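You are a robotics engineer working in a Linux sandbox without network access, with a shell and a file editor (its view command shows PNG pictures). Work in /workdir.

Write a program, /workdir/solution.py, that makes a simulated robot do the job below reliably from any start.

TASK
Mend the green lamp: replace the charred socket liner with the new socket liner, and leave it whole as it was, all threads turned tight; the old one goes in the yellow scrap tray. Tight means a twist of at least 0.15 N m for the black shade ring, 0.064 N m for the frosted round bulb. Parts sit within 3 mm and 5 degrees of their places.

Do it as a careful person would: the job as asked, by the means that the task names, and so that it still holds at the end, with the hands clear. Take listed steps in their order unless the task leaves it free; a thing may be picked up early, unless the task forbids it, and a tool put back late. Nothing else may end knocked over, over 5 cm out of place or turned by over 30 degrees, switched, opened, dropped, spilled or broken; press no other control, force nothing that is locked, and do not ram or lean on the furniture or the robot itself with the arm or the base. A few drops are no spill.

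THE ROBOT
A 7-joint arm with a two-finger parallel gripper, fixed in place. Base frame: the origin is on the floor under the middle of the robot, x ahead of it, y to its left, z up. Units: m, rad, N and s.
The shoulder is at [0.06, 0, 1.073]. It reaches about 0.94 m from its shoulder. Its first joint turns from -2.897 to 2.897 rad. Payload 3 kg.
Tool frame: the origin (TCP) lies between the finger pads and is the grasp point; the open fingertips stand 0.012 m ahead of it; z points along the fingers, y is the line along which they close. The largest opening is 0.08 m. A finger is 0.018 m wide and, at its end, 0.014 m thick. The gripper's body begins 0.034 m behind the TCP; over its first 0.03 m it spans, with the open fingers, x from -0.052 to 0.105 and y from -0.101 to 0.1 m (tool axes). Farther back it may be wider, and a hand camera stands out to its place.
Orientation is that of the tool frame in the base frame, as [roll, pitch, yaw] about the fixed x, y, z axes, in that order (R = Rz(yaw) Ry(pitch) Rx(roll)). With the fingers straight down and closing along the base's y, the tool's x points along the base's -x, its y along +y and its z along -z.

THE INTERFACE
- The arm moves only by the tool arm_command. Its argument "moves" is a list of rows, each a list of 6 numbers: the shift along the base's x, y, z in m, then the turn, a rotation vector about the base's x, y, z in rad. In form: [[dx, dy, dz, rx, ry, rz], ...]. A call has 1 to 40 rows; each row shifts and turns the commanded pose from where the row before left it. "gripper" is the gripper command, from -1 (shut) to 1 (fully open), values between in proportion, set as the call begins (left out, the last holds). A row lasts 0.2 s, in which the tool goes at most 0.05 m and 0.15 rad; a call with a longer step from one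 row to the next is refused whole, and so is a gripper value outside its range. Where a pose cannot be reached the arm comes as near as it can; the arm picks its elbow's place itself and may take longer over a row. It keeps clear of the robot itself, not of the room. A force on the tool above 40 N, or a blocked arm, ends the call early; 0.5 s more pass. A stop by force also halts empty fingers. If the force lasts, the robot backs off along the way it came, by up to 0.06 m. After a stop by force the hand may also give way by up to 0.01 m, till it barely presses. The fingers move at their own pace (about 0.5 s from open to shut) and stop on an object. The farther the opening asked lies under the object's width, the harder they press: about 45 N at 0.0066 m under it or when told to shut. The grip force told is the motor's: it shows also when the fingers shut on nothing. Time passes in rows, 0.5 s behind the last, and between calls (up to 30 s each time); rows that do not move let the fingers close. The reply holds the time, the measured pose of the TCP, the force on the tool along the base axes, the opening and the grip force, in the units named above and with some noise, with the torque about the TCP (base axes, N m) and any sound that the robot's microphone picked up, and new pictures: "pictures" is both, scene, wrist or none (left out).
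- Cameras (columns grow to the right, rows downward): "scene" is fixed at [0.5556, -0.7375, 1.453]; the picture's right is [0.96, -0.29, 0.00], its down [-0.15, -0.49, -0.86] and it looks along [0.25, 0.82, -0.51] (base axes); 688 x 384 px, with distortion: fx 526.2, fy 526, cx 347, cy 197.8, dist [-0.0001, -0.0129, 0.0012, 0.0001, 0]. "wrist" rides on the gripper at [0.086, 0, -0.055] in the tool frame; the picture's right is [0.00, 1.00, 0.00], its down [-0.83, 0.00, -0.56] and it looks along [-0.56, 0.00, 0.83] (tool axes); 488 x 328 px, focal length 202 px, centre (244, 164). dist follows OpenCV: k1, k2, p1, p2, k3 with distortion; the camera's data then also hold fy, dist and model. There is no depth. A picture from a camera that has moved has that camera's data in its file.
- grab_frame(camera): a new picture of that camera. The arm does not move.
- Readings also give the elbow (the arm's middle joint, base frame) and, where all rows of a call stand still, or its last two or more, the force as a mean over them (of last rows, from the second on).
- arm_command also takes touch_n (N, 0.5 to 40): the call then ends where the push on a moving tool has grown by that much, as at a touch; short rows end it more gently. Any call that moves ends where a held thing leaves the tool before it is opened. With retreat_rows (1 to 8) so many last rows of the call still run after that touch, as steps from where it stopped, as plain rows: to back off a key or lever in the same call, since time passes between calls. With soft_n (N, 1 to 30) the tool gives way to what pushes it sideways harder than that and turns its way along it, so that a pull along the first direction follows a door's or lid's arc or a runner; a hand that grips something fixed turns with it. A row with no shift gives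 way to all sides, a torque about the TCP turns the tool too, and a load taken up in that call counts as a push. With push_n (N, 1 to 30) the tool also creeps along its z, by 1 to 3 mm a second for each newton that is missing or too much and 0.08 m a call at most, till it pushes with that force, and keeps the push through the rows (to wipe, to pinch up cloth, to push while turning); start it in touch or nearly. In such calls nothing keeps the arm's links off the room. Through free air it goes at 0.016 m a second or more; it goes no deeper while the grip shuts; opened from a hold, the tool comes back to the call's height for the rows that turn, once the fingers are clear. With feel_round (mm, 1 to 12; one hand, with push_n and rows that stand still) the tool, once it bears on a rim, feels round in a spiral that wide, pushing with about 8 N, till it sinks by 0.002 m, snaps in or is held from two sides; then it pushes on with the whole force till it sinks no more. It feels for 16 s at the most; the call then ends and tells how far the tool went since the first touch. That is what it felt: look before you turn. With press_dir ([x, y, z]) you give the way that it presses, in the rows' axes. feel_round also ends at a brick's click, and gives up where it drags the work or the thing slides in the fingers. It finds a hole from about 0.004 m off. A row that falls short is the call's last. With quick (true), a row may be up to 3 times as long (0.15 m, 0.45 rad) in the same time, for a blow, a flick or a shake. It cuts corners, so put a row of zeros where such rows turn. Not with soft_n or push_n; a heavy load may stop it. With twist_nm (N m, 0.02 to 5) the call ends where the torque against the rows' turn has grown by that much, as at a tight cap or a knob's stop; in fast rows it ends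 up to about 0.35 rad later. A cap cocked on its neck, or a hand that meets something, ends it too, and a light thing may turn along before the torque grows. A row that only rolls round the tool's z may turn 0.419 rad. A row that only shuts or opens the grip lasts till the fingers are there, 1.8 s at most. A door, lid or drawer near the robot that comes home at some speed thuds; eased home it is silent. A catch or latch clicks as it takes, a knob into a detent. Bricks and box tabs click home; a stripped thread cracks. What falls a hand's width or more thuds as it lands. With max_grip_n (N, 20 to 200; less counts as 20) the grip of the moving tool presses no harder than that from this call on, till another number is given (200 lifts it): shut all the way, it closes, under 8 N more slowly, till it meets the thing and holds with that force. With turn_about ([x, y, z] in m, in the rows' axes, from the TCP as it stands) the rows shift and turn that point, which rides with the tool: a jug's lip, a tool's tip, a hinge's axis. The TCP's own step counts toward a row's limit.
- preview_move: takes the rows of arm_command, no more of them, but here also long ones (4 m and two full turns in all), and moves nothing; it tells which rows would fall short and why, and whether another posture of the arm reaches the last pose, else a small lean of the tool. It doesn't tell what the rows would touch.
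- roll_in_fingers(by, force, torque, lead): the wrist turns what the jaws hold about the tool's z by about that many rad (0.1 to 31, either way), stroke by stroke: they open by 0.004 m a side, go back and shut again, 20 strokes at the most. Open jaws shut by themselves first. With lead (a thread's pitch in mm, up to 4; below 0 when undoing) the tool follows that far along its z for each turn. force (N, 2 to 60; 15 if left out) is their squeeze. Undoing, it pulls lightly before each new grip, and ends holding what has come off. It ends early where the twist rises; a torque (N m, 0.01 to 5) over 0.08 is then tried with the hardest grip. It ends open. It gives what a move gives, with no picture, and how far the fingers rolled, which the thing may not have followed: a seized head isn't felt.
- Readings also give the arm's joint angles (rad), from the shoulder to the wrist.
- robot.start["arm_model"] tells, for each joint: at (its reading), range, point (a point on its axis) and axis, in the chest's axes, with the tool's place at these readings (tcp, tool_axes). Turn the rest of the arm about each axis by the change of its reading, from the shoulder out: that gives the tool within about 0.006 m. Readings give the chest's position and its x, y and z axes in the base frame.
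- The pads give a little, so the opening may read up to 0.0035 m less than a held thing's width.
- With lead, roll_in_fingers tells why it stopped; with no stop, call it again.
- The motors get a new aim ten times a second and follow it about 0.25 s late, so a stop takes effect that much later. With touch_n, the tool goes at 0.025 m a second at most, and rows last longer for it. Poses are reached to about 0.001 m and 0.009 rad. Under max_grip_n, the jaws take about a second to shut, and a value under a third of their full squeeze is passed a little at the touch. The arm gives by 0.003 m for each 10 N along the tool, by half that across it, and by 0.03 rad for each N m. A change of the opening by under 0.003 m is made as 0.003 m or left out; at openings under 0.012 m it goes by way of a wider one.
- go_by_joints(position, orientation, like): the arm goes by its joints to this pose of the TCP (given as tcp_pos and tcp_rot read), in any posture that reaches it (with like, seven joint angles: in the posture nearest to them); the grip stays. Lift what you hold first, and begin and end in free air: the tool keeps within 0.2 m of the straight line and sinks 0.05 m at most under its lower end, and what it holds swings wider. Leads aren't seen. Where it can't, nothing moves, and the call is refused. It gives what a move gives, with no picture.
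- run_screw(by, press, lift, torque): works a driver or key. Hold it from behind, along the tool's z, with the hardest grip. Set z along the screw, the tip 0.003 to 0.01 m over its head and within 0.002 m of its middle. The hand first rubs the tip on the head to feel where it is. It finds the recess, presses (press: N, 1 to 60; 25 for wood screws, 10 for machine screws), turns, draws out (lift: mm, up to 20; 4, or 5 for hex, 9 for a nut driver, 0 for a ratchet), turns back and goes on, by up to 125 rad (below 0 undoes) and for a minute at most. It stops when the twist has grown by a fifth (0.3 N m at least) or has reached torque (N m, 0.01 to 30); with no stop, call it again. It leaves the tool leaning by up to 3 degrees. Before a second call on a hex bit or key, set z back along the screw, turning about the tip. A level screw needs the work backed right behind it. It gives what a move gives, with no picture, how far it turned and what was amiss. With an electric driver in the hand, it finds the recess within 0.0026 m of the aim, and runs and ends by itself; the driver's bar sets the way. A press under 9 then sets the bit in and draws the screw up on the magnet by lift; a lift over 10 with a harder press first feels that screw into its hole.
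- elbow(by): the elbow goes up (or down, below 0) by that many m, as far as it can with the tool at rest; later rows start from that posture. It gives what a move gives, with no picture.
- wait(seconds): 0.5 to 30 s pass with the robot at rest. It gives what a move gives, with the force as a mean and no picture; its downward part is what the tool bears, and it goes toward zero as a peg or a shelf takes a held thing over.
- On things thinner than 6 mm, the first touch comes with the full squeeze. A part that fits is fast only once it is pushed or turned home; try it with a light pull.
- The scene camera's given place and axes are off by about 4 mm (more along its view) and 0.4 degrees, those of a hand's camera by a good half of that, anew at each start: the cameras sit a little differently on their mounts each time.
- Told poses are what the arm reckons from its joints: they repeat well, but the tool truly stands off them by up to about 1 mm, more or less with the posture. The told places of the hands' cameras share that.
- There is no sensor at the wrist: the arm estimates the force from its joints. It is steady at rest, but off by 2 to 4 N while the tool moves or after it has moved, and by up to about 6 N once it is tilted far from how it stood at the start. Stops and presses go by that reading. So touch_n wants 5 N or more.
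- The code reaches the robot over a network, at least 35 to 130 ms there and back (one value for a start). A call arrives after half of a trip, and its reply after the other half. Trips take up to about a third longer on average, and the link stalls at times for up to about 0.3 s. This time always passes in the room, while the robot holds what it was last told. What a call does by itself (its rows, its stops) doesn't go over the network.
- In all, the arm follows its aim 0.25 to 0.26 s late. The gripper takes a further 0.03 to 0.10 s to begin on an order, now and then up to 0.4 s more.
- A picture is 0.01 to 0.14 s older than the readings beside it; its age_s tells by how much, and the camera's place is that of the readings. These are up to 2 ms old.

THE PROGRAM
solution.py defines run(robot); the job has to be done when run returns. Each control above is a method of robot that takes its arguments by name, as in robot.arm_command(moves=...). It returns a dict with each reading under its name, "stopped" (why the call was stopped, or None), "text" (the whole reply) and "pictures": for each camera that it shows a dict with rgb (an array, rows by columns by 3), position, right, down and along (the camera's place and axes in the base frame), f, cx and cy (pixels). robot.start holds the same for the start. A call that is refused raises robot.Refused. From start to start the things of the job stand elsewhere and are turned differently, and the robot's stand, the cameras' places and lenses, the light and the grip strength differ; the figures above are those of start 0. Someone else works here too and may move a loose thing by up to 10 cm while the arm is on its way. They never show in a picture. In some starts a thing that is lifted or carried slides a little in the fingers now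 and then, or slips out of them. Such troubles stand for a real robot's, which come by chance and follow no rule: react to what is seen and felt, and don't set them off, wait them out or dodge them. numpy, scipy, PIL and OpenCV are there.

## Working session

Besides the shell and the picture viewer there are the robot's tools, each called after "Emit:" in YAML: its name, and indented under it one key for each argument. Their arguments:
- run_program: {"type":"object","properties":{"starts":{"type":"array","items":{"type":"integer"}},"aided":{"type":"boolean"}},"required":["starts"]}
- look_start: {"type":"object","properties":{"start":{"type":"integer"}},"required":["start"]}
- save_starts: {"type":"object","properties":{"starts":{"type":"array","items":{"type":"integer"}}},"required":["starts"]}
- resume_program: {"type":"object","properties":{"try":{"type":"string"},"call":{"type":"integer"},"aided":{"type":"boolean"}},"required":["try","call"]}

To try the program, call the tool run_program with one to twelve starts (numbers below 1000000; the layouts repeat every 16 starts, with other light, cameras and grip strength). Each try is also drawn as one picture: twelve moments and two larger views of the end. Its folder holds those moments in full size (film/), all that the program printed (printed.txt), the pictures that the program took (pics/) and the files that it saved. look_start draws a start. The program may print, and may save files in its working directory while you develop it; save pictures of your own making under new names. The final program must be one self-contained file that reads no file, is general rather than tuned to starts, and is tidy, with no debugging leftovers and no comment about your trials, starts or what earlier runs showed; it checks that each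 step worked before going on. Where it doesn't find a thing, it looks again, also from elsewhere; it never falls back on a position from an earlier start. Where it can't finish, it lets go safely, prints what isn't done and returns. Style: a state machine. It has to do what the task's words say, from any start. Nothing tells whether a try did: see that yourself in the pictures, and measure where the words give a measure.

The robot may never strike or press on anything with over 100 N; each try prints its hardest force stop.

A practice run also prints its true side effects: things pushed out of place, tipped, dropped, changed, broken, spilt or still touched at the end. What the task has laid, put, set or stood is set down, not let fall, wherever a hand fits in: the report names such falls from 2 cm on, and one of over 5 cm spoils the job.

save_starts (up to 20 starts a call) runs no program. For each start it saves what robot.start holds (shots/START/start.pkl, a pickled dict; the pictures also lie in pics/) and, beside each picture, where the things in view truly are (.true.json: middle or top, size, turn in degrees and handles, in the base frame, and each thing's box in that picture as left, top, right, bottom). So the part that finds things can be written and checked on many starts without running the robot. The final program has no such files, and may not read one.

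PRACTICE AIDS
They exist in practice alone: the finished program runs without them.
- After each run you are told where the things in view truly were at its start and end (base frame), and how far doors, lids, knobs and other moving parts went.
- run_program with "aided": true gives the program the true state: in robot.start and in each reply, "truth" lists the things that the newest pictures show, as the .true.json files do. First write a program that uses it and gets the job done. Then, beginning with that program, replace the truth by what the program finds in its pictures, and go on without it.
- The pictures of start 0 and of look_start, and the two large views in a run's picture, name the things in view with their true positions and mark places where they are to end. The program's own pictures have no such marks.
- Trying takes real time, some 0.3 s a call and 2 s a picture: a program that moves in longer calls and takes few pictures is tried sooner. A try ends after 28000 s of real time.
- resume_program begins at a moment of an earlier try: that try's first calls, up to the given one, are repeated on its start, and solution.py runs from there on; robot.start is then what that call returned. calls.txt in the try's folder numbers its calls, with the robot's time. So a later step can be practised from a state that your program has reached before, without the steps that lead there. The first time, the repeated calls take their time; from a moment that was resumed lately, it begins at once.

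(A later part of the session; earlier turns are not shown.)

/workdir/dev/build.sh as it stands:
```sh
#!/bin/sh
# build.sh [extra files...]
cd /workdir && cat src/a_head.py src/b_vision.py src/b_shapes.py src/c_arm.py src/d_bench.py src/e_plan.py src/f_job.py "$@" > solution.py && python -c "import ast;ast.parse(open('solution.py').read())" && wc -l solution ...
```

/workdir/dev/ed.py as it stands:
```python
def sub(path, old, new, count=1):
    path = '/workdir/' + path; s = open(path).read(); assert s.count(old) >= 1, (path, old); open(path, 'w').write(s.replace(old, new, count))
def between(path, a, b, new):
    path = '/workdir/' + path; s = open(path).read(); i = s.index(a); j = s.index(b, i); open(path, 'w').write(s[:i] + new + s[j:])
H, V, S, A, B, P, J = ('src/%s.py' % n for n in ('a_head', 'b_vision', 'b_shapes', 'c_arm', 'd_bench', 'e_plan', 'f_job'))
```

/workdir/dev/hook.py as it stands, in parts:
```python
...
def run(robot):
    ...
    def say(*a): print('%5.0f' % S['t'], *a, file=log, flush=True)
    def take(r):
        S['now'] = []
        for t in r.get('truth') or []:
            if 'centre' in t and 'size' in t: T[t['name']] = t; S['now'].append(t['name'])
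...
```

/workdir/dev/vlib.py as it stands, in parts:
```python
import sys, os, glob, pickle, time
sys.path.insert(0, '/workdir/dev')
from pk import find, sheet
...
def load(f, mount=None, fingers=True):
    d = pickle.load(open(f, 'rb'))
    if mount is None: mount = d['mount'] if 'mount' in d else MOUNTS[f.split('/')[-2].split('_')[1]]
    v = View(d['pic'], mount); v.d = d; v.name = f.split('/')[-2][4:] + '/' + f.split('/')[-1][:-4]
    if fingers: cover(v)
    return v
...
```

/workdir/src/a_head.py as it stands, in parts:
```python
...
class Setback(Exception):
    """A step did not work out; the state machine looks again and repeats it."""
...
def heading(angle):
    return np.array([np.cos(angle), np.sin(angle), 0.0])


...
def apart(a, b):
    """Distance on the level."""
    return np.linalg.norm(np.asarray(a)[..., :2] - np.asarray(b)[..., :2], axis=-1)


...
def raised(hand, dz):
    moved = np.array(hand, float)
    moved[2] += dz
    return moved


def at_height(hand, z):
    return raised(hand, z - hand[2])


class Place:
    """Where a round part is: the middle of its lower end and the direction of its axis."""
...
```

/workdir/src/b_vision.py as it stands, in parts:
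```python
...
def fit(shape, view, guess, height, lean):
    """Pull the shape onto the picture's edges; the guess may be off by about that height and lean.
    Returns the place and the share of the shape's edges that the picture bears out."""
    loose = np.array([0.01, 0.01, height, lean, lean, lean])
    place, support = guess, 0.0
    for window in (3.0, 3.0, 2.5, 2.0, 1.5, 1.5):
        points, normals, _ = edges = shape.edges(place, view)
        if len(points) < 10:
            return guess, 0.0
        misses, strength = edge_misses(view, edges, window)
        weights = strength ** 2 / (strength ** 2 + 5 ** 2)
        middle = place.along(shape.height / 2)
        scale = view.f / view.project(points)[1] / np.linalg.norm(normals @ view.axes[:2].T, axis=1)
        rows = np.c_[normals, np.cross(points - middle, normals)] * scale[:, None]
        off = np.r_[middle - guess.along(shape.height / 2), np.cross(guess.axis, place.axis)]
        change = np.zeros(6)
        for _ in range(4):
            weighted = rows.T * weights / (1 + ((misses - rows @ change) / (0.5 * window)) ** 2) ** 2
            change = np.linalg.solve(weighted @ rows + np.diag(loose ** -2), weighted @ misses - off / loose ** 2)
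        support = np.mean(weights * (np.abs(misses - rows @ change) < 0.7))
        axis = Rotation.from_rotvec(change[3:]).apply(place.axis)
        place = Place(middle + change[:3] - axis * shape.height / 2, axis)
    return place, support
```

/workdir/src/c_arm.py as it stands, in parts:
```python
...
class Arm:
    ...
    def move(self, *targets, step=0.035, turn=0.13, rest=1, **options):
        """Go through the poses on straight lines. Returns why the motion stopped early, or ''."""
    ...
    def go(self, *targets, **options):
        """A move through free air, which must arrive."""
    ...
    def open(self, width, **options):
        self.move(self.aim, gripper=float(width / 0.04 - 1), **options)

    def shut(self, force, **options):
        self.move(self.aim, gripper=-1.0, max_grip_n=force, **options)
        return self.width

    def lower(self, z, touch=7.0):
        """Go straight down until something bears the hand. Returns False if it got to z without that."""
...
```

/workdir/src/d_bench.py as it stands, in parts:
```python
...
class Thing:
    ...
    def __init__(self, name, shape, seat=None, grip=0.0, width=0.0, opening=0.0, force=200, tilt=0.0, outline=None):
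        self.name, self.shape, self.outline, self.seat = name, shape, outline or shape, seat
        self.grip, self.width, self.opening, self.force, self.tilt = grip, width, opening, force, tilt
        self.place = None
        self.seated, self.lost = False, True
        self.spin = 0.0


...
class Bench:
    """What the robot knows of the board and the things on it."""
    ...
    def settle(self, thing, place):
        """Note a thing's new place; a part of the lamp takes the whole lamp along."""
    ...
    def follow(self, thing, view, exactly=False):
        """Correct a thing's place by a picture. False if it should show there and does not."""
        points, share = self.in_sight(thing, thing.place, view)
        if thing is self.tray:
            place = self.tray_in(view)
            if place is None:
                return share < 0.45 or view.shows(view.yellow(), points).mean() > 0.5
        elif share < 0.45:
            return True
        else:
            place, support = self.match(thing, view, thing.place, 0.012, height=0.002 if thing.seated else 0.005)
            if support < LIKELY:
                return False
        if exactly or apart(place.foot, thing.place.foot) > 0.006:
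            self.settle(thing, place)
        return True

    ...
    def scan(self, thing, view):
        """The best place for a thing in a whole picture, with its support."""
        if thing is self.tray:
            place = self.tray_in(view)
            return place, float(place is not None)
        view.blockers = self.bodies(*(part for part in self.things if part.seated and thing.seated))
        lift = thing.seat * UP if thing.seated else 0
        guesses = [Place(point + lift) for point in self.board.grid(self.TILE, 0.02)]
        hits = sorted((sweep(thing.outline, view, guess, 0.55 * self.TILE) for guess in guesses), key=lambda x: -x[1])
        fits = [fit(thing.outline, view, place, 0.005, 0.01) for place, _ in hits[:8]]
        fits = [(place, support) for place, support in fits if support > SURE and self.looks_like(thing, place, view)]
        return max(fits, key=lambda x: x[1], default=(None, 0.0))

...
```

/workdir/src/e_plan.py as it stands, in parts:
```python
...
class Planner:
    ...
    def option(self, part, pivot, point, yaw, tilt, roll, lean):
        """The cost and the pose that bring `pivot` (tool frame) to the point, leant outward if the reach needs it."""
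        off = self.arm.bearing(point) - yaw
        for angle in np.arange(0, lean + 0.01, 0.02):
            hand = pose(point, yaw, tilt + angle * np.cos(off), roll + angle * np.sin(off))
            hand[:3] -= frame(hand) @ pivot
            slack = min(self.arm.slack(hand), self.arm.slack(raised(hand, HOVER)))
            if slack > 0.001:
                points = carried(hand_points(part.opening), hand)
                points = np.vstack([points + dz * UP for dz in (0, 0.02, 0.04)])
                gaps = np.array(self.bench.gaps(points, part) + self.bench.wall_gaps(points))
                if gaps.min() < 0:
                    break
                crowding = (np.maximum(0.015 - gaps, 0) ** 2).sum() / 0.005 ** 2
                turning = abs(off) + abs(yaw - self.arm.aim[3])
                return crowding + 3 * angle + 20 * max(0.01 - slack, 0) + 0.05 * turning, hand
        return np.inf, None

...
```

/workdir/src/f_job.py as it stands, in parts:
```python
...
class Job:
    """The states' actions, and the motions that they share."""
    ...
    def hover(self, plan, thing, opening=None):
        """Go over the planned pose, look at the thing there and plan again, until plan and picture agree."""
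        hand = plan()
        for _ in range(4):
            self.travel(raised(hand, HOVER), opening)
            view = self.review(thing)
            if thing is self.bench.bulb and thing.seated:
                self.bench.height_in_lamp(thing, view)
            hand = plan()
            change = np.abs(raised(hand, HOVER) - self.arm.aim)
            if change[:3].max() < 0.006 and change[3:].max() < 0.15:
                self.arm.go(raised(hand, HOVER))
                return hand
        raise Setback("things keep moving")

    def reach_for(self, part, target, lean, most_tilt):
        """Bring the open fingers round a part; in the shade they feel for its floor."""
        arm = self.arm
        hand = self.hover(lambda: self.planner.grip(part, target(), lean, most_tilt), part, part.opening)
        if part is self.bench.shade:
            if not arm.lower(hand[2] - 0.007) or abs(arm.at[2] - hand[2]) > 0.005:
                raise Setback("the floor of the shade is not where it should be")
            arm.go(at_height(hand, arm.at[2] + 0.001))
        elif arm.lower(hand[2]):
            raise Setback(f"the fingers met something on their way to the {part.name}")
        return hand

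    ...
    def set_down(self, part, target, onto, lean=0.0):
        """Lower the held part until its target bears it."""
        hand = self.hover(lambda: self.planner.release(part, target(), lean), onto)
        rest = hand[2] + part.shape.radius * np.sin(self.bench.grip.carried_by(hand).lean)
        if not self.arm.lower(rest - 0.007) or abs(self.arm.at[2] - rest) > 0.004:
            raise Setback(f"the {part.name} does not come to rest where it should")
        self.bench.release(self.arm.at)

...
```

```bash
cd /workdir && cat > dev/fault.py <<'E'

# ---- dev faults: emulated slips and moved things
import json
_F = json.load(open('/workdir/dev/faults.json')); _done = set()
def _truth(robot, key):
    r = robot.grab_frame(camera='wrist'); r2 = robot.grab_frame(camera='scene')
    ts = [t for t in (r.get('truth') or []) + (r2.get('truth') or []) if key in t['name'] and 'size' in t and 'centre' in t]
    return (np.array(ts[0]['centre']), ts[0]['tilt']) if ts else (None, None)
_pick = Bench.pick_up
def _pick_up(bench, part, grip, hand):
    _pick(bench, part, grip, hand)
    job, state = _S['job'], _S['state']; a = job.arm
    if state not in _F.get('drops', {}) or state in _done: return
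    _done.add(state); n, lo, hi, side = _F['drops'][state]
    key = {v: k for k, v in dict(dome='dome', bulb='bulb', shell='shade', charred='charred liner', new='new liner').items()}[part.name]
    rng = np.random.default_rng(int(abs(job.start[0]) * 1e5) + len(state)); h = a.aim.copy(); w = a.width
    P0, _ = _truth(job.robot, key)
    for k in range(n):
        dz = rng.uniform(lo, hi); off = rng.normal(0, side, 2)
        a.move(raised(h, dz / 2), raised(h, dz) + np.r_[off, 0, 0, 0, 0], step=0.015, rest=0)
        a.move(raised(h, dz + 0.02), step=0.015, gripper=(w + 0.008) / 0.04 - 1); a.move(raised(h, 0.09), rest=8)
        P, tilt = _truth(job.robot, key); d = None if P is None else P - P0
        msg = 'DROP %s dz %.0f off %s moved %s tilt %s' % (state, dz * 1000, np.round(off * 1000, 1), d if d is None else np.round(d * 1000), tilt); print(msg); _S['say'](msg, '#%d' % _S['calls'])
        if d is None or abs(tilt) > 8 or abs(d[2]) > 0.006 or k == n - 1: break
        P0 = P; h[:2] += d[:2]; h[2] += d[2] * (key == 'bulb'); a.open(part.opening); a.go(raised(h, 0.06)); a.lower(h[2]); a.shut(part.force)
    a.shut(part.force); job.taken_from = h
    raise Setback('emulated slip')
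Bench.pick_up = _pick_up
_hover = Job.hover
def _hover2(job, plan, thing, opening=None):
    state = _S['state']; tag = '%s:%s' % (state, thing and thing.name)
    if tag in _F.get('moved', []) and tag not in _done:
        _done.add(tag); rng = np.random.default_rng(int(abs(job.start[0]) * 1e5) + len(tag))
        d = heading(rng.uniform(0, 6.3)) * rng.uniform(0.02, 0.1); job.bench.settle(thing, Place((job.bench.base if thing.seated else thing).place.foot + d))
        print('MOVED', tag, d.round(3)); _S['say']('MOVED', tag, d.round(3))
    return _hover(job, plan, thing, opening)
Job.hover = _hover2
E
python - <<'E'
import sys; sys.path.insert(0, '/workdir/dev')
from ed import *
sub('dev/hook.py', "    def take(r):", "    S['say'] = say; globals()['_S'] = S\n    def take(r):")
sub(V, "loose = np.array([0.01, 0.01, height, lean, lean, lean])", "loose = np.array([0.01, 0.01, height, lean, lean, 0.3])")
sub(B, '''        self.place = None
''', '''        self.place = None
        self.play = 0.0003 if outline else 0.005
''')
sub(B, "height=0.002 if thing.seated else 0.005)", "height=0.002 if thing.seated else thing.play)")
sub(B, "fits = [fit(thing.outline, view, place, 0.005, 0.01)", "fits = [fit(thing.outline, view, place, thing.play, 0.01)")
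sub(P, '''                turning = abs(off) + abs(yaw - self.arm.aim[3])
                return crowding + 3 * angle + 20 * max(0.01 - slack, 0) + 0.05 * turning, hand
''', '''                turn = abs(yaw - self.arm.aim[3])
                turning = 0.05 * (abs(off) + turn) + 0.5 * (turn > 0.05 and apart(hand, self.arm.aim) < 0.02)
                return crowding + turning + 3 * angle + 20 * max(0.01 - slack, 0), hand
''')
between(J, "        if part is self.bench.shade:\n            if not arm.lower", "        return hand\n\n    def close_on", '''        if arm.lower(hand[2] - 0.012 * (part is self.bench.shade)):
            arm.go(at_height(hand, arm.at[2] + 0.001))
        if abs(arm.at[2] - hand[2]) > 0.005:
            raise Setback(f"the fingers do not get down round the {part.name} as they should")
''')
sub(J, "if not self.arm.lower(rest - 0.007) or abs(self.arm.at[2] - rest) > 0.004:", "if not self.arm.lower(rest - 0.012) or abs(self.arm.at[2] - rest) > 0.0055:")
E
cat > dev/faults.json <<'E'
{"drops": {"dome_off": [4, 0.02, 0.055, 0.0005], "bulb_out": [4, 0.02, 0.055, 0.0005], "shade_off": [4, 0.02, 0.055, 0.0005], "old_liner_out": [4, 0.02, 0.055, 0.0005],
 "new_liner_in": [4, 0.02, 0.055, 0.0005], "shade_on": [3, 0.02, 0.055, 0.0005], "bulb_in": [4, 0.02, 0.055, 0.0005], "dome_on": [2, 0.02, 0.055, 0.0005]}}
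E
dev/build.sh dev/hook.py dev/fault.py
```

```text
1299 solution.py
```

Emit:
run_program:
  starts: [35,33,34]
  aided: true

```text
start 35: the program ran to its end; ended at 525 s after 249 calls; force stops 0; side effects: lp liner on the floor; picture: runs/039_start35/film.png
truly, at the start (base frame, m): new socket liner middle [0.507, 0.429, 0.768], turned -43.0 degrees; green enamel shade middle [0.53, 0.332, 0.831], turned -45.0 degrees; opal lamp dome middle [0.53, 0.332, 0.886], turned -45.0 degrees; yellow scrap tray top [0.677, 0.171, 0.755], turned 45.0 degrees
truly, at the end (base frame, m): green enamel shade middle [0.527, 0.325, 0.831], turned -141.0 degrees; opal lamp dome middle [0.476, 0.546, 0.798], turned -45.0 degrees; brass socket shell middle [0.527, 0.325, 0.825], turned -141.0 degrees; black shade ring middle [0.527, 0.325, 0.827], turned -141.0 degrees; frosted round bulb middle [0.527, 0.325, 0.868], turned -147.0 degrees; yellow scrap tray top [0.677, 0.171, 0.755], turned 45.0 degrees; green lamp base middle [0.527, 0.325, 0.795], turned -141.0 degrees; brown lamp cord middle [0.487, 0.313, 0.754]; brown lamp plug middle [0.586, 0.375, 0.758], turned -101.0 degrees; lamp repair board middle [0.576, 0.392, 0.754], turned -45.0 degrees; yellow scrap tray middle [0.677, 0.171, 0.762], turned -45.0 degrees
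DROP dome_off dz 55 off [-0.3 -0.5] moved [ 0. -1.  0.] tilt 0
DROP dome_off dz 47 off [0.1 0.6] moved [0. 0. 0.] tilt 0
DROP dome_off dz 48 off [-0.4  0.4] moved [-1.  0.  0.] tilt 0
DROP dome_off dz 32 off [0.5 0.4] moved [1. 0. 0.] tilt 0
t=77 Trying to take the dome off: emulated slip
t=80 dome_off searched dome: [0.528 0.333 0.927] -> [0.529 0.333 0.838] lean 0.00
DROP bulb_out dz 55 off [-0.3 -0.5] moved [ 0.  0. -5.] tilt 0
DROP bulb_out dz 47 off [0.1 0.6] moved [-2. -2.  0.] tilt 0
DROP bulb_out dz 48 off [-0.4  0.4] moved [-3. -1.  0.] tilt 0
DROP bulb_out dz 32 off [0.5 0.4] moved [-1. -1.  0.] tilt 0
t=241 Trying to unscrew the bulb: emulated slip
t=268 bulb_out searched bulb: [0.524 0.33  0.922] -> [0.529 0.333 0.825] lean 0.00
t=369 Trying to unscrew the bulb: the new liner is nowhere to be seen
Trying to unscrew the bulb: the new liner is nowhere to be seen
Trying to unscrew the bulb: the new liner is nowhere to be seen
Trying to unscrew the bulb: the new liner is nowhere to be seen
Trying to unscrew the bulb: the new liner is nowhere to be seen
Not done: unscrew the bulb; pull the shell off, with shade and ring; put the charred liner in the scrap tray; fit the new liner; put the shell back, with shade and ring; press the shell home and tighten the ring; screw the bulb in tight; put the dome back; check the lamp and the tray
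t=525 calls 249 pics 73

start 33: the program ran to its end; ended at 1006 s after 576 calls; force stops 0; side effects: none; picture: runs/039_start33/film.png
truly, at the start (base frame, m): new socket liner middle [0.553, 0.484, 0.768], turned -175.0 degrees; green enamel shade middle [0.601, 0.332, 0.831], turned -45.0 degrees; opal lamp dome middle [0.601, 0.332, 0.886], turned -45.0 degrees; brass socket shell middle [0.601, 0.332, 0.825], turned -45.0 degrees; yellow scrap tray top [0.748, 0.171, 0.755], turned 45.0 degrees
truly, at the end (base frame, m): green enamel shade middle [0.595, 0.328, 0.831], turned 60.0 degrees; opal lamp dome middle [0.596, 0.329, 0.886], turned -45.0 degrees; brass socket shell middle [0.595, 0.328, 0.825], turned 60.0 degrees; charred socket liner middle [0.748, 0.171, 0.772], turned 86.0 degrees; yellow scrap tray top [0.748, 0.171, 0.755], turned 45.0 degrees; green lamp base middle [0.595, 0.328, 0.795], turned 64.0 degrees; brown lamp plug middle [0.686, 0.322, 0.758], turned 159.0 degrees; yellow scrap tray middle [0.748, 0.171, 0.762], turned -45.0 degrees; lamp repair board middle [0.647, 0.392, 0.754], turned -45.0 degrees; brown lamp cord middle [0.645, 0.438, 0.754]
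0.] tilt 0
DROP shade_off dz 41 off [-0.5  0.5] moved [0. 1. 0.] tilt 0
t=386 Trying to pull the shell off, with shade and ring: emulated slip
t=391 shade_off searched shade: [0.594 0.329 0.897] -> [0.595 0.329 0.805] lean 0.00
DROP old_liner_out dz 30 off [0.3 1.2] moved [ 0.  0. -1.] tilt 0
DROP old_liner_out dz 40 off [-0.   0.2] moved [1. 0. 0.] tilt 0
DROP old_liner_out dz 54 off [-0.8  0.8] moved [-3.  2. 24.] tilt 15
t=464 Trying to put the charred liner in the scrap tray: emulated slip
t=499 old_liner_out searched charred liner: [0.595 0.329 0.894] -> [0.594 0.329 0.819] lean 0.00
t=510 Trying to put the charred liner in the scrap tray: the fingers do not get down round the charred liner as they should
DROP new_liner_in dz 24 off [0.5 1.1] moved [0. 0. 0.] tilt 0
DROP new_liner_in dz 43 off [0.2 0.5] moved [0. 1. 0.] tilt 0
DROP new_liner_in dz 42 off [0.7 0.7] moved [1. 1. 0.] tilt 0
DROP new_liner_in dz 27 off [-0.6  0.1] moved [0. 0. 0.] tilt 0
t=596 Trying to fit the new liner: emulated slip
t=601 new_liner_in searched new liner: [0.553 0.487 0.84 ] -> [0.553 0.487 0.751] lean 0.00
DROP shade_on dz 42 off [0.1 0.1] moved [ 1.  0. -1.] tilt 0
DROP shade_on dz 35 off [-0.2 -0.1] moved [-1.  0.  0.] tilt 0
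DROP shade_on dz 23 off [0.8 0.2] moved [1. 0. 0.] tilt 0
t=666 Trying to put the shell back, with shade and ring: emulated slip
t=671 shade_on searched shade: [0.447 0.419 0.84 ] -> [0.449 0.42  0.749] lean 0.00
t=686 Trying to put the shell back, with shade and ring: a move was stopped: stopped in row 5: the held thing left the tool; the commanded pose is now the measured one
t=690 shade_on searched shade: [0.449 0.42  0.805] -> [0.45  0.424 0.75 ] lean 0.00
DROP bulb_in dz 28 off [ 0.  -0.2] moved [-2.  0.  0.] tilt 0
DROP bulb_in dz 28 off [-0.3 -0.6] moved [1. 0. 0.] tilt 0
DROP bulb_in dz 51 off [ 1.  -0.1] moved [0. 0. 0.] tilt 0
DROP bulb_in dz 50 off [0.2 0.6] moved [0. 1. 0.] tilt 1
t=822 Trying to screw the bulb in tight: emulated slip
t=826 bulb_in searched bulb: [0.663 0.235 0.84 ] -> [0.664 0.236 0.751] lean 0.00
DROP dome_on dz 28 off [ 0.  -0.2] moved [ 0. -1. -1.] tilt 0
DROP dome_on dz 28 off [-0.3 -0.6] moved [ 0. -1.  0.] tilt 0
t=961 Trying to put the dome back: emulated slip
t=966 dome_on searched dome: [0.491 0.587 0.839] -> [0.491 0.587 0.75 ] lean 0.00
t=976 dome_on searched dome: [0.491 0.587 0.75 ] -> [0.425 0.527 0.749] lean 0.00
The lamp is mended, and the charred liner is in the scrap tray.
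t=1006 calls 576 pics 81

start 34: the program ran to its end; ended at 580 s after 302 calls; force stops 0; side effects: none; picture: runs/039_start34/film.png
truly, at the start (base frame, m): new socket liner middle [0.566, 0.47, 0.768], turned -62.0 degrees; green enamel shade middle [0.636, 0.368, 0.831], turned -45.0 degrees; opal lamp dome middle [0.636, 0.368, 0.886], turned -45.0 degrees; yellow scrap tray top [0.784, 0.206, 0.755], turned 45.0 degrees
truly, at the end (base frame, m): new socket liner middle [0.557, 0.474, 0.768], turned -68.0 degrees; green enamel shade middle [0.437, 0.504, 0.777], turned 158.0 degrees; opal lamp dome middle [0.665, 0.539, 0.798], turned -63.0 degrees; brass socket shell middle [0.437, 0.504, 0.77], turned 158.0 degrees; black shade ring middle [0.437, 0.504, 0.772], turned 158.0 degrees; frosted round bulb middle [0.698, 0.269, 0.789], turned -15.0 degrees; charred socket liner middle [0.638, 0.365, 0.846], turned 152.0 degrees; yellow scrap tray top [0.784, 0.206, 0.755], turned 45.0 degrees; brown lamp cord middle [0.627, 0.401, 0.754]; green lamp base middle [0.636, 0.368, 0.795], turned 158.0 degrees; lamp repair board middle [0.682, 0.428, 0.754], turned -45.0 degrees
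DROP dome_off dz 21 off [0.7 0.4] moved [0. 1. 0.] tilt 0
DROP dome_off dz 45 off [-0.1 -0.1] moved [0. 0. 0.] tilt 0
DROP dome_off dz 37 off [-0.2 -0.1] moved [-1.  0.  0.] tilt 0
DROP dome_off dz 39 off [ 0.3 -0.2] moved [0. 0. 0.] tilt 0
t=79 Trying to take the dome off: emulated slip
t=82 dome_off searched dome: [0.636 0.369 0.929] -> [0.637 0.368 0.839] lean 0.00
DROP bulb_out dz 21 off [0.7 0.4] moved [-1.  0. -6.] tilt 0
t=205 Trying to unscrew the bulb: emulated slip
t=210 bulb_out searched bulb: [0.637 0.369 0.926] -> [0.637 0.368 0.832] lean 0.00
t=300 shade_off searched dome: [0.683 0.511 0.751] -> [0.665 0.541 0.751] lean 0.00
DROP shade_off dz 53 off [0.8 0. ] moved [ 1. -1. -2.] tilt 0
DROP shade_off dz 53 off [-0.2 -0.3] moved [0. 0. 0.] tilt 0
DROP shade_off dz 28 off [-0.2 -0.8] moved [0. 0. 0.] tilt 0
DROP shade_off dz 29 off [ 0.1 -0. ] moved [0. 0. 0.] tilt 0
t=357 Trying to pull the shell off, with shade and ring: emulated slip
t=361 shade_off searched shade: [0.637 0.368 0.898] -> [0.636 0.369 0.807] lean 0.00
DROP old_liner_out dz 52 off [ 0.5 -0.9] moved [ 2. -3. 23.] tilt 14
t=411 Trying to put the charred liner in the scrap tray: emulated slip
Trying to put the charred liner in the scrap tray: the charred liner is nowhere to be seen
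Trying to put the charred liner in the scrap tray: the charred liner is nowhere to be seen
Trying to put the charred liner in the scrap tray: the charred liner is nowhere to be seen
Trying to put the charred liner in the scrap tray: the charred liner is nowhere to be seen
Trying to put the charred liner in the scrap tray: the charred liner is nowhere to be seen
Not done: put the charred liner in the scrap tray; fit the new liner; put the shell back, with shade and ring; press the shell home and tighten the ring; screw the bulb in tight; put the dome back; check the lamp and the tray
t=580 calls 302 pics 76
```

```bash
cd /workdir && for s in 34 35 33; do echo == $s; sed -n '/BULB_OUT/,/SHADE_OFF/p' runs/039_start$s/log.txt | cut -c1-210 | grep -v "new liner" | head -44; done
```

```text
== 34
  105 BULB_OUT #75
  109   look 14 #77 [0.636, 0.366, 0.931, 2.098, 0.005, -0.008] w 0.0626
  109     review bulb | err base [0.6, -0.2, 0.3] bulb [0.6, -0.2, 0.3]
  109       match bulb 0.92 [ 0.4 -0.9 -3.1] lean 0.000
  180       #80 roll [0.6362, 0.3667, 0.8832] 1.229 w 0.0647 F [-0.2, 0.6, 0.8] Mz 0.09  fingers rolled: -14.835
  198       #81 roll [0.6369, 0.3687, 0.8893] 1.229 w 0.0429 F [1.2, -0.4, -0.9] Mz 0.03 it has come off its thread and is still held fingers rolled: -3.142
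  203 DROP bulb_out dz 21 off [0.7 0.4] moved [-1.  0. -6.] tilt 0 #88
  205   SETBACK emulated slip
  207       #90 wait [0.6369, 0.3693, 0.9791] 1.229 w 0.0 F [0.4, 0.3, -0.2] Mz -0.05 
  210   look 15 #93 [0.637, 0.368, 1.034, 4.371, 0.014, 0.002] w 0.0119
  210   SEARCH bulb [0.637 0.369 0.926]
  210       match bulb 0.95 [0.  0.3 4.4] lean 0.000
  210   found [0.637 0.368 0.832]
  210 BULB_OUT #93
  216   look 16 #96 [0.637, 0.368, 0.94, 2.096, 0.001, -0.006] w 0.0623
  216     review bulb | err base [0.4, -0.2, 0.3] bulb [0.4, -0.2, 1.6]
  216       match bulb 0.93 [ 0.4 -0.9  4.3] lean 0.000
  264       #99 roll [0.6377, 0.3679, 0.8846] -1.655 w 0.0661 F [1.6, 1.2, -0.2] Mz 0.24 it turns too hard, or the strokes slip, at about 0.85 N m fingers rolled: -2.339
  281       #100 roll [0.6366, 0.3706, 0.8882] 1.271 w 0.0435 F [-0.1, 0.4, -1.7] Mz -0.03 it has come off its thread and is still held fingers rolled: -2.81
  283   look 17 #102 [0.636, 0.37, 0.944, 4.413, -0.003, 0.002] w 0.0435 grip [-2.4  0.3 52.3] [ 0.008  0.002 -1.   ]
  283     review None | err base [0.4, -0.2, 0.3] bulb [1.0, 0.3, 0.2]
  289   look 18 #104 [0.701, 0.268, 0.859, 2.227, 0.002, -0.004] w 0.0435 grip [-3.  -0.2 52.3] [ 0.02   0.004 -1.   ]
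  289     review bulb block | err base [0.4, -0.2, 0.3] bulb [-0.2, 0.7, 0.4] tilt 1
  294       #106 arm_ [0.7002, 0.2668, 0.8037] -0.916 w 0.0435 F [0.7, 0.2, 1.0] Mz 0.12 stopped in row 13: the force on the tool changed by as much as w
  295       #107 arm_ [0.7003, 0.2668, 0.8037] -0.916 w 0.0435 F [0.0, 1.1, 1.3] Mz 0.14 stopped in row 2: the force on the tool changed by as much as wa
  297   look 19 #110 [0.701, 0.267, 0.858, 2.226, 0.002, -0.004] w 0.0623
  297     review bulb | err base [0.4, -0.2, 0.3] bulb [1.3, -0.1, 0.8]
  297 SHADE_OFF #110
== 35
  103 BULB_OUT #75
  107   look 14 #77 [0.53, 0.334, 0.931, 2.093, 0.002, -0.002] w 0.0616
  107     review bulb | err base [-1.0, 1.1, -0.8] bulb [-1.0, 1.1, -0.8]
  107       match bulb 0.88 [ 0.8 -0.8 -2.9] lean 0.000
  178       #80 roll [0.5293, 0.3334, 0.8839] 1.398 w 0.0646 F [-1.0, -0.8, -1.9] Mz 0.0  fingers rolled: -15.01
  196       #81 roll [0.5288, 0.333, 0.8898] 1.396 w 0.0428 F [-1.5, -0.7, -0.9] Mz 0.06 it has come off its thread and is still held fingers rolled: -3.142
  201 DROP bulb_out dz 55 off [-0.3 -0.5] moved [ 0.  0. -5.] tilt 0 #88
  214 DROP bulb_out dz 47 off [0.1 0.6] moved [-2. -2.  0.] tilt 0 #97
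  226 DROP bulb_out dz 48 off [-0.4  0.4] moved [-3. -1.  0.] tilt 0 #106
  238 DROP bulb_out dz 32 off [0.5 0.4] moved [-1. -1.  0.] tilt 0 #115
  241   SETBACK emulated slip
  242       #117 wait [0.5233, 0.3302, 0.9757] 1.398 w 0.0 F [-0.8, -1.3, -0.1] Mz 0.24 
  245   look 15 #120 [0.524, 0.33, 1.031, 4.539, 0.005, 0.007] w 0.012
  245   SEARCH bulb [0.524 0.33  0.922]
  245       match bulb 0.88 [-5.6 -3.6  6. ] lean 0.000
  251   look 16 #122 [0.545, 0.364, 1.04, 2.29, -0.0, -0.001] w 0.012
  251       match bulb 0.25 [ 0.5  0.2 12.3] lean 0.000
  254   look 17 #124 [0.673, 0.237, 1.04, 2.292, 0.002, -0.001] w 0.012
  254       match bulb 0.45 [-0.5 -4.3 -0.1] lean 0.001
  258   look 18 #126 [0.603, 0.166, 1.04, 0.791, 0.005, -0.002] w 0.012
  258       match bulb 0.28 [-2.1 -1.1  1. ] lean 0.000
  261   look 19 #128 [0.474, 0.294, 1.04, 0.793, 0.003, -0.004] w 0.012
  261       match bulb 0.80 [-5.2 -3.8  0.8] lean 0.000
  264   look 20 #130 [0.346, 0.42, 1.041, 0.791, -0.0, 0.002] w 0.012
  264       match bulb 0.85 [-3.9 -4.5  2.2] lean 0.002
  268   look 21 #132 [0.417, 0.491, 1.04, -0.709, -0.004, 0.002] w 0.012
  268   found [0.529 0.333 0.825]
  268 BULB_OUT #132
  275   look 22 #134 [0.53, 0.332, 0.934, 2.095, -0.002, 0.002] w 0.0619
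  275       match shade 0.64 [-6.5 -4.4  0.7] lean 0.006
  275     review bulb | err base [-1.4, 0.8, -0.8] bulb [-1.4, 0.8, -4.6]
  275       match bulb 0.79 [ 0.8 -0.7  4.7] lean 0.000
  276   look 23 #136 [0.523, 0.328, 0.939, 2.095, -0.002, -0.0] w 0.0619
  276     review bulb | err base [-1.0, 1.0, -0.8] bulb [-1.0, 1.0, 0.8]
  276       match bulb 0.75 [ 0.7 -0.8  4.7] lean 0.001
  330       #139 roll [0.526, 0.3261, 0.8919] 1.389 w 0.0426 F [0.3, -0.1, -2.1] Mz 0.19 it has come off its thread and is still held heard: thud fingers rolled: -5.271
  331   look 24 #141 [0.526, 0.326, 0.947, 4.531, -0.005, 0.001] w 0.0428 grip [-1.1  0.  57. ] [ 0.007  0.005 -1.   ]
  338   look 25 #143 [0.546, 0.365, 1.04, 2.295, 0.002, 0.002] w 0.0428 grip [-0.   0.2 55.3] [ 0.016 -0.001 -1.   ]
  341   look 26 #145 [0.674, 0.237, 1.04, 2.29, -0.002, -0.001] w 0.0428 grip [-0.2 -0.1 55.3] [ 0.016 -0.001 -1.   ]
  346   look 27 #147 [0.603, 0.166, 1.04, 0.798, -0.004, -0.0] w 0.0428 grip [-1.5  0.2 56.5] [ 0.023  0.002 -1.   ]
  349   look 28 #149 [0.474, 0.294, 1.04, 0.794, -0.002, -0.002] w 0.0428 grip [-1.6 -0.2 56.2] [ 0.025  0.002 -1.   ]
  353   look 29 #151 [0.346, 0.42, 1.041, 0.794, -0.002, -0.002] w 0.0428 grip [-1.8 -0.2 56.6] [ 0.027  0.001 -1.   ]
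  357   look 30 #153 [0.418, 0.491, 1.04, 2.288, -0.002, 0.002] w 0.0428 grip [-0.9 -0.1 54.8] [ 0.022  0.001 -1.   ]
  361   look 31 #155 [0.418, 0.49, 1.041, -0.7, -0.002, 0.0] w 0.0428 grip [-0.2  0.4 55.9] [ 0.018  0.002 -1.   ]
== 33
  121 BULB_OUT #85
  125   look 16 #87 [0.602, 0.332, 0.93, 2.093, 0.003, 0.001] w 0.0624
  125     review bulb | err base [0.0, 1.1, -1.0] bulb [0.0, 1.1, -1.0]
  125       match bulb 0.97 [-0.  -0.2 -3.5] lean 0.000
  195       #90 roll [0.6007, 0.3326, 0.883] 1.219 w 0.0646 F [-1.0, -1.8, 0.3] Mz -0.07  fingers rolled: -14.835
  213       #91 roll [0.6008, 0.3337, 0.8891] 1.22 w 0.0429 F [-0.6, -1.0, -1.3] Mz -0.26 it has come off its thread and is still held fingers rolled: -3.142
  218 DROP bulb_out dz 42 off [0.1 0.1] moved [ 0. -1. -5.] tilt 0 #98
  231 DROP bulb_out dz 35 off [-0.2 -0.1] moved [-2. -1.  0.] tilt 0 #107
  243 DROP bulb_out dz 23 off [0.8 0.2] moved [-2. -1.  0.] tilt 0 #116
  255 DROP bulb_out dz 41 off [0.8 0.7] moved [-2. -2.  0.] tilt 0 #125
  258   SETBACK emulated slip
  259       #127 wait [0.5971, 0.3302, 0.9743] 1.218 w 0.0 F [-0.1, -0.7, 0.2] Mz 0.05 
  262   look 17 #130 [0.596, 0.331, 1.029, 4.36, 0.005, -0.006] w 0.0122
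  262   SEARCH bulb [0.597 0.33  0.921]
  262       match bulb 0.98 [-5.8 -3.5  4.1] lean 0.000
  267   look 18 #132 [0.617, 0.365, 1.041, 2.283, 0.007, 0.004] w 0.0122
  267       match bulb 0.37 [-2.8 -1.   8.6] lean 0.000
  270   look 19 #134 [0.49, 0.492, 1.04, 2.285, 0.005, 0.004] w 0.0122
  270       match bulb 0.00 [0. 0. 0.] lean 0.000
  274   look 20 #136 [0.419, 0.421, 1.04, 0.787, 0.007, 0.002] w 0.0122
  274       match bulb 0.95 [-4.4 -4.8  2.4] lean 0.001
  278   look 21 #138 [0.547, 0.294, 1.04, 0.789, 0.005, 0.002] w 0.0122
  278       match bulb 0.89 [-4.9 -3.7  0.8] lean 0.000
  281   look 22 #140 [0.674, 0.166, 1.04, 0.789, 0.005, 0.002] w 0.0122
  281       match bulb 0.31 [-1.4 -0.1  1.8] lean 0.001
  285   look 23 #142 [0.744, 0.237, 1.04, 2.287, 0.003, 0.006] w 0.0122
  285       match bulb 0.71 [-2.3  0.3 10.9] lean 0.002
  285   found [0.601 0.333 0.837]
  285 BULB_OUT #142
  288   look 24 #144 [0.6, 0.334, 0.945, 2.1, 0.002, 0.004] w 0.0621
  288       match shade 0.89 [-5.8 -4.6  0. ] lean 0.003
  288     review bulb | err base [0.2, 0.5, -1.0] bulb [0.2, 0.5, 6.9]
  288       match bulb 0.95 [-0.  -0.2  3.8] lean 0.001
  290   look 25 #146 [0.594, 0.329, 0.938, 2.1, 0.002, 0.002] w 0.0621
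  290     review bulb | err base [0.1, 0.7, -1.0] bulb [0.1, 0.7, -0.1]
  290       match bulb 0.97 [-0.2 -0.2  3.5] lean 0.002
  310       #149 roll [0.5945, 0.3277, 0.8882] 1.218 w 0.0426 F [-1.1, -0.5, -0.5] Mz -0.15 it has come off its thread and is still held fingers rolled: -2.286
  312   look 26 #151 [0.594, 0.328, 0.944, 4.36, -0.002, 0.002] w 0.0426 grip [ 1.   0.3 54. ] [-0.     0.004 -1.   ]
  312     review None | err base [0.1, -0.3, -1.0] bulb [0.6, 0.1, -1.2]
  318   look 27 #153 [0.664, 0.236, 0.859, 2.227, 0.002, -0.006] w 0.0426 grip [-0.1 -0.1 54. ] [ 0.008  0.001 -1.   ]
  318     review bulb block | err base [0.1, -0.3, -1.0] bulb [-1.2, 1.5, -0.9]
  323       #155 arm_ [0.6638, 0.2352, 0.8035] -0.915 w 0.0426 F [-0.2, -0.7, 2.7] Mz 0.16 stopped in row 13: the force on the tool changed by as much as w
  324       #156 arm_ [0.6638, 0.2352, 0.8035] -0.915 w 0.0426 F [-0.5, -0.1, 1.9] Mz -0.01 stopped in row 2: the force on the tool changed by as much as wa
  326   look 28 #159 [0.664, 0.236, 0.858, 2.227, 0.002, -0.004] w 0.0618
```

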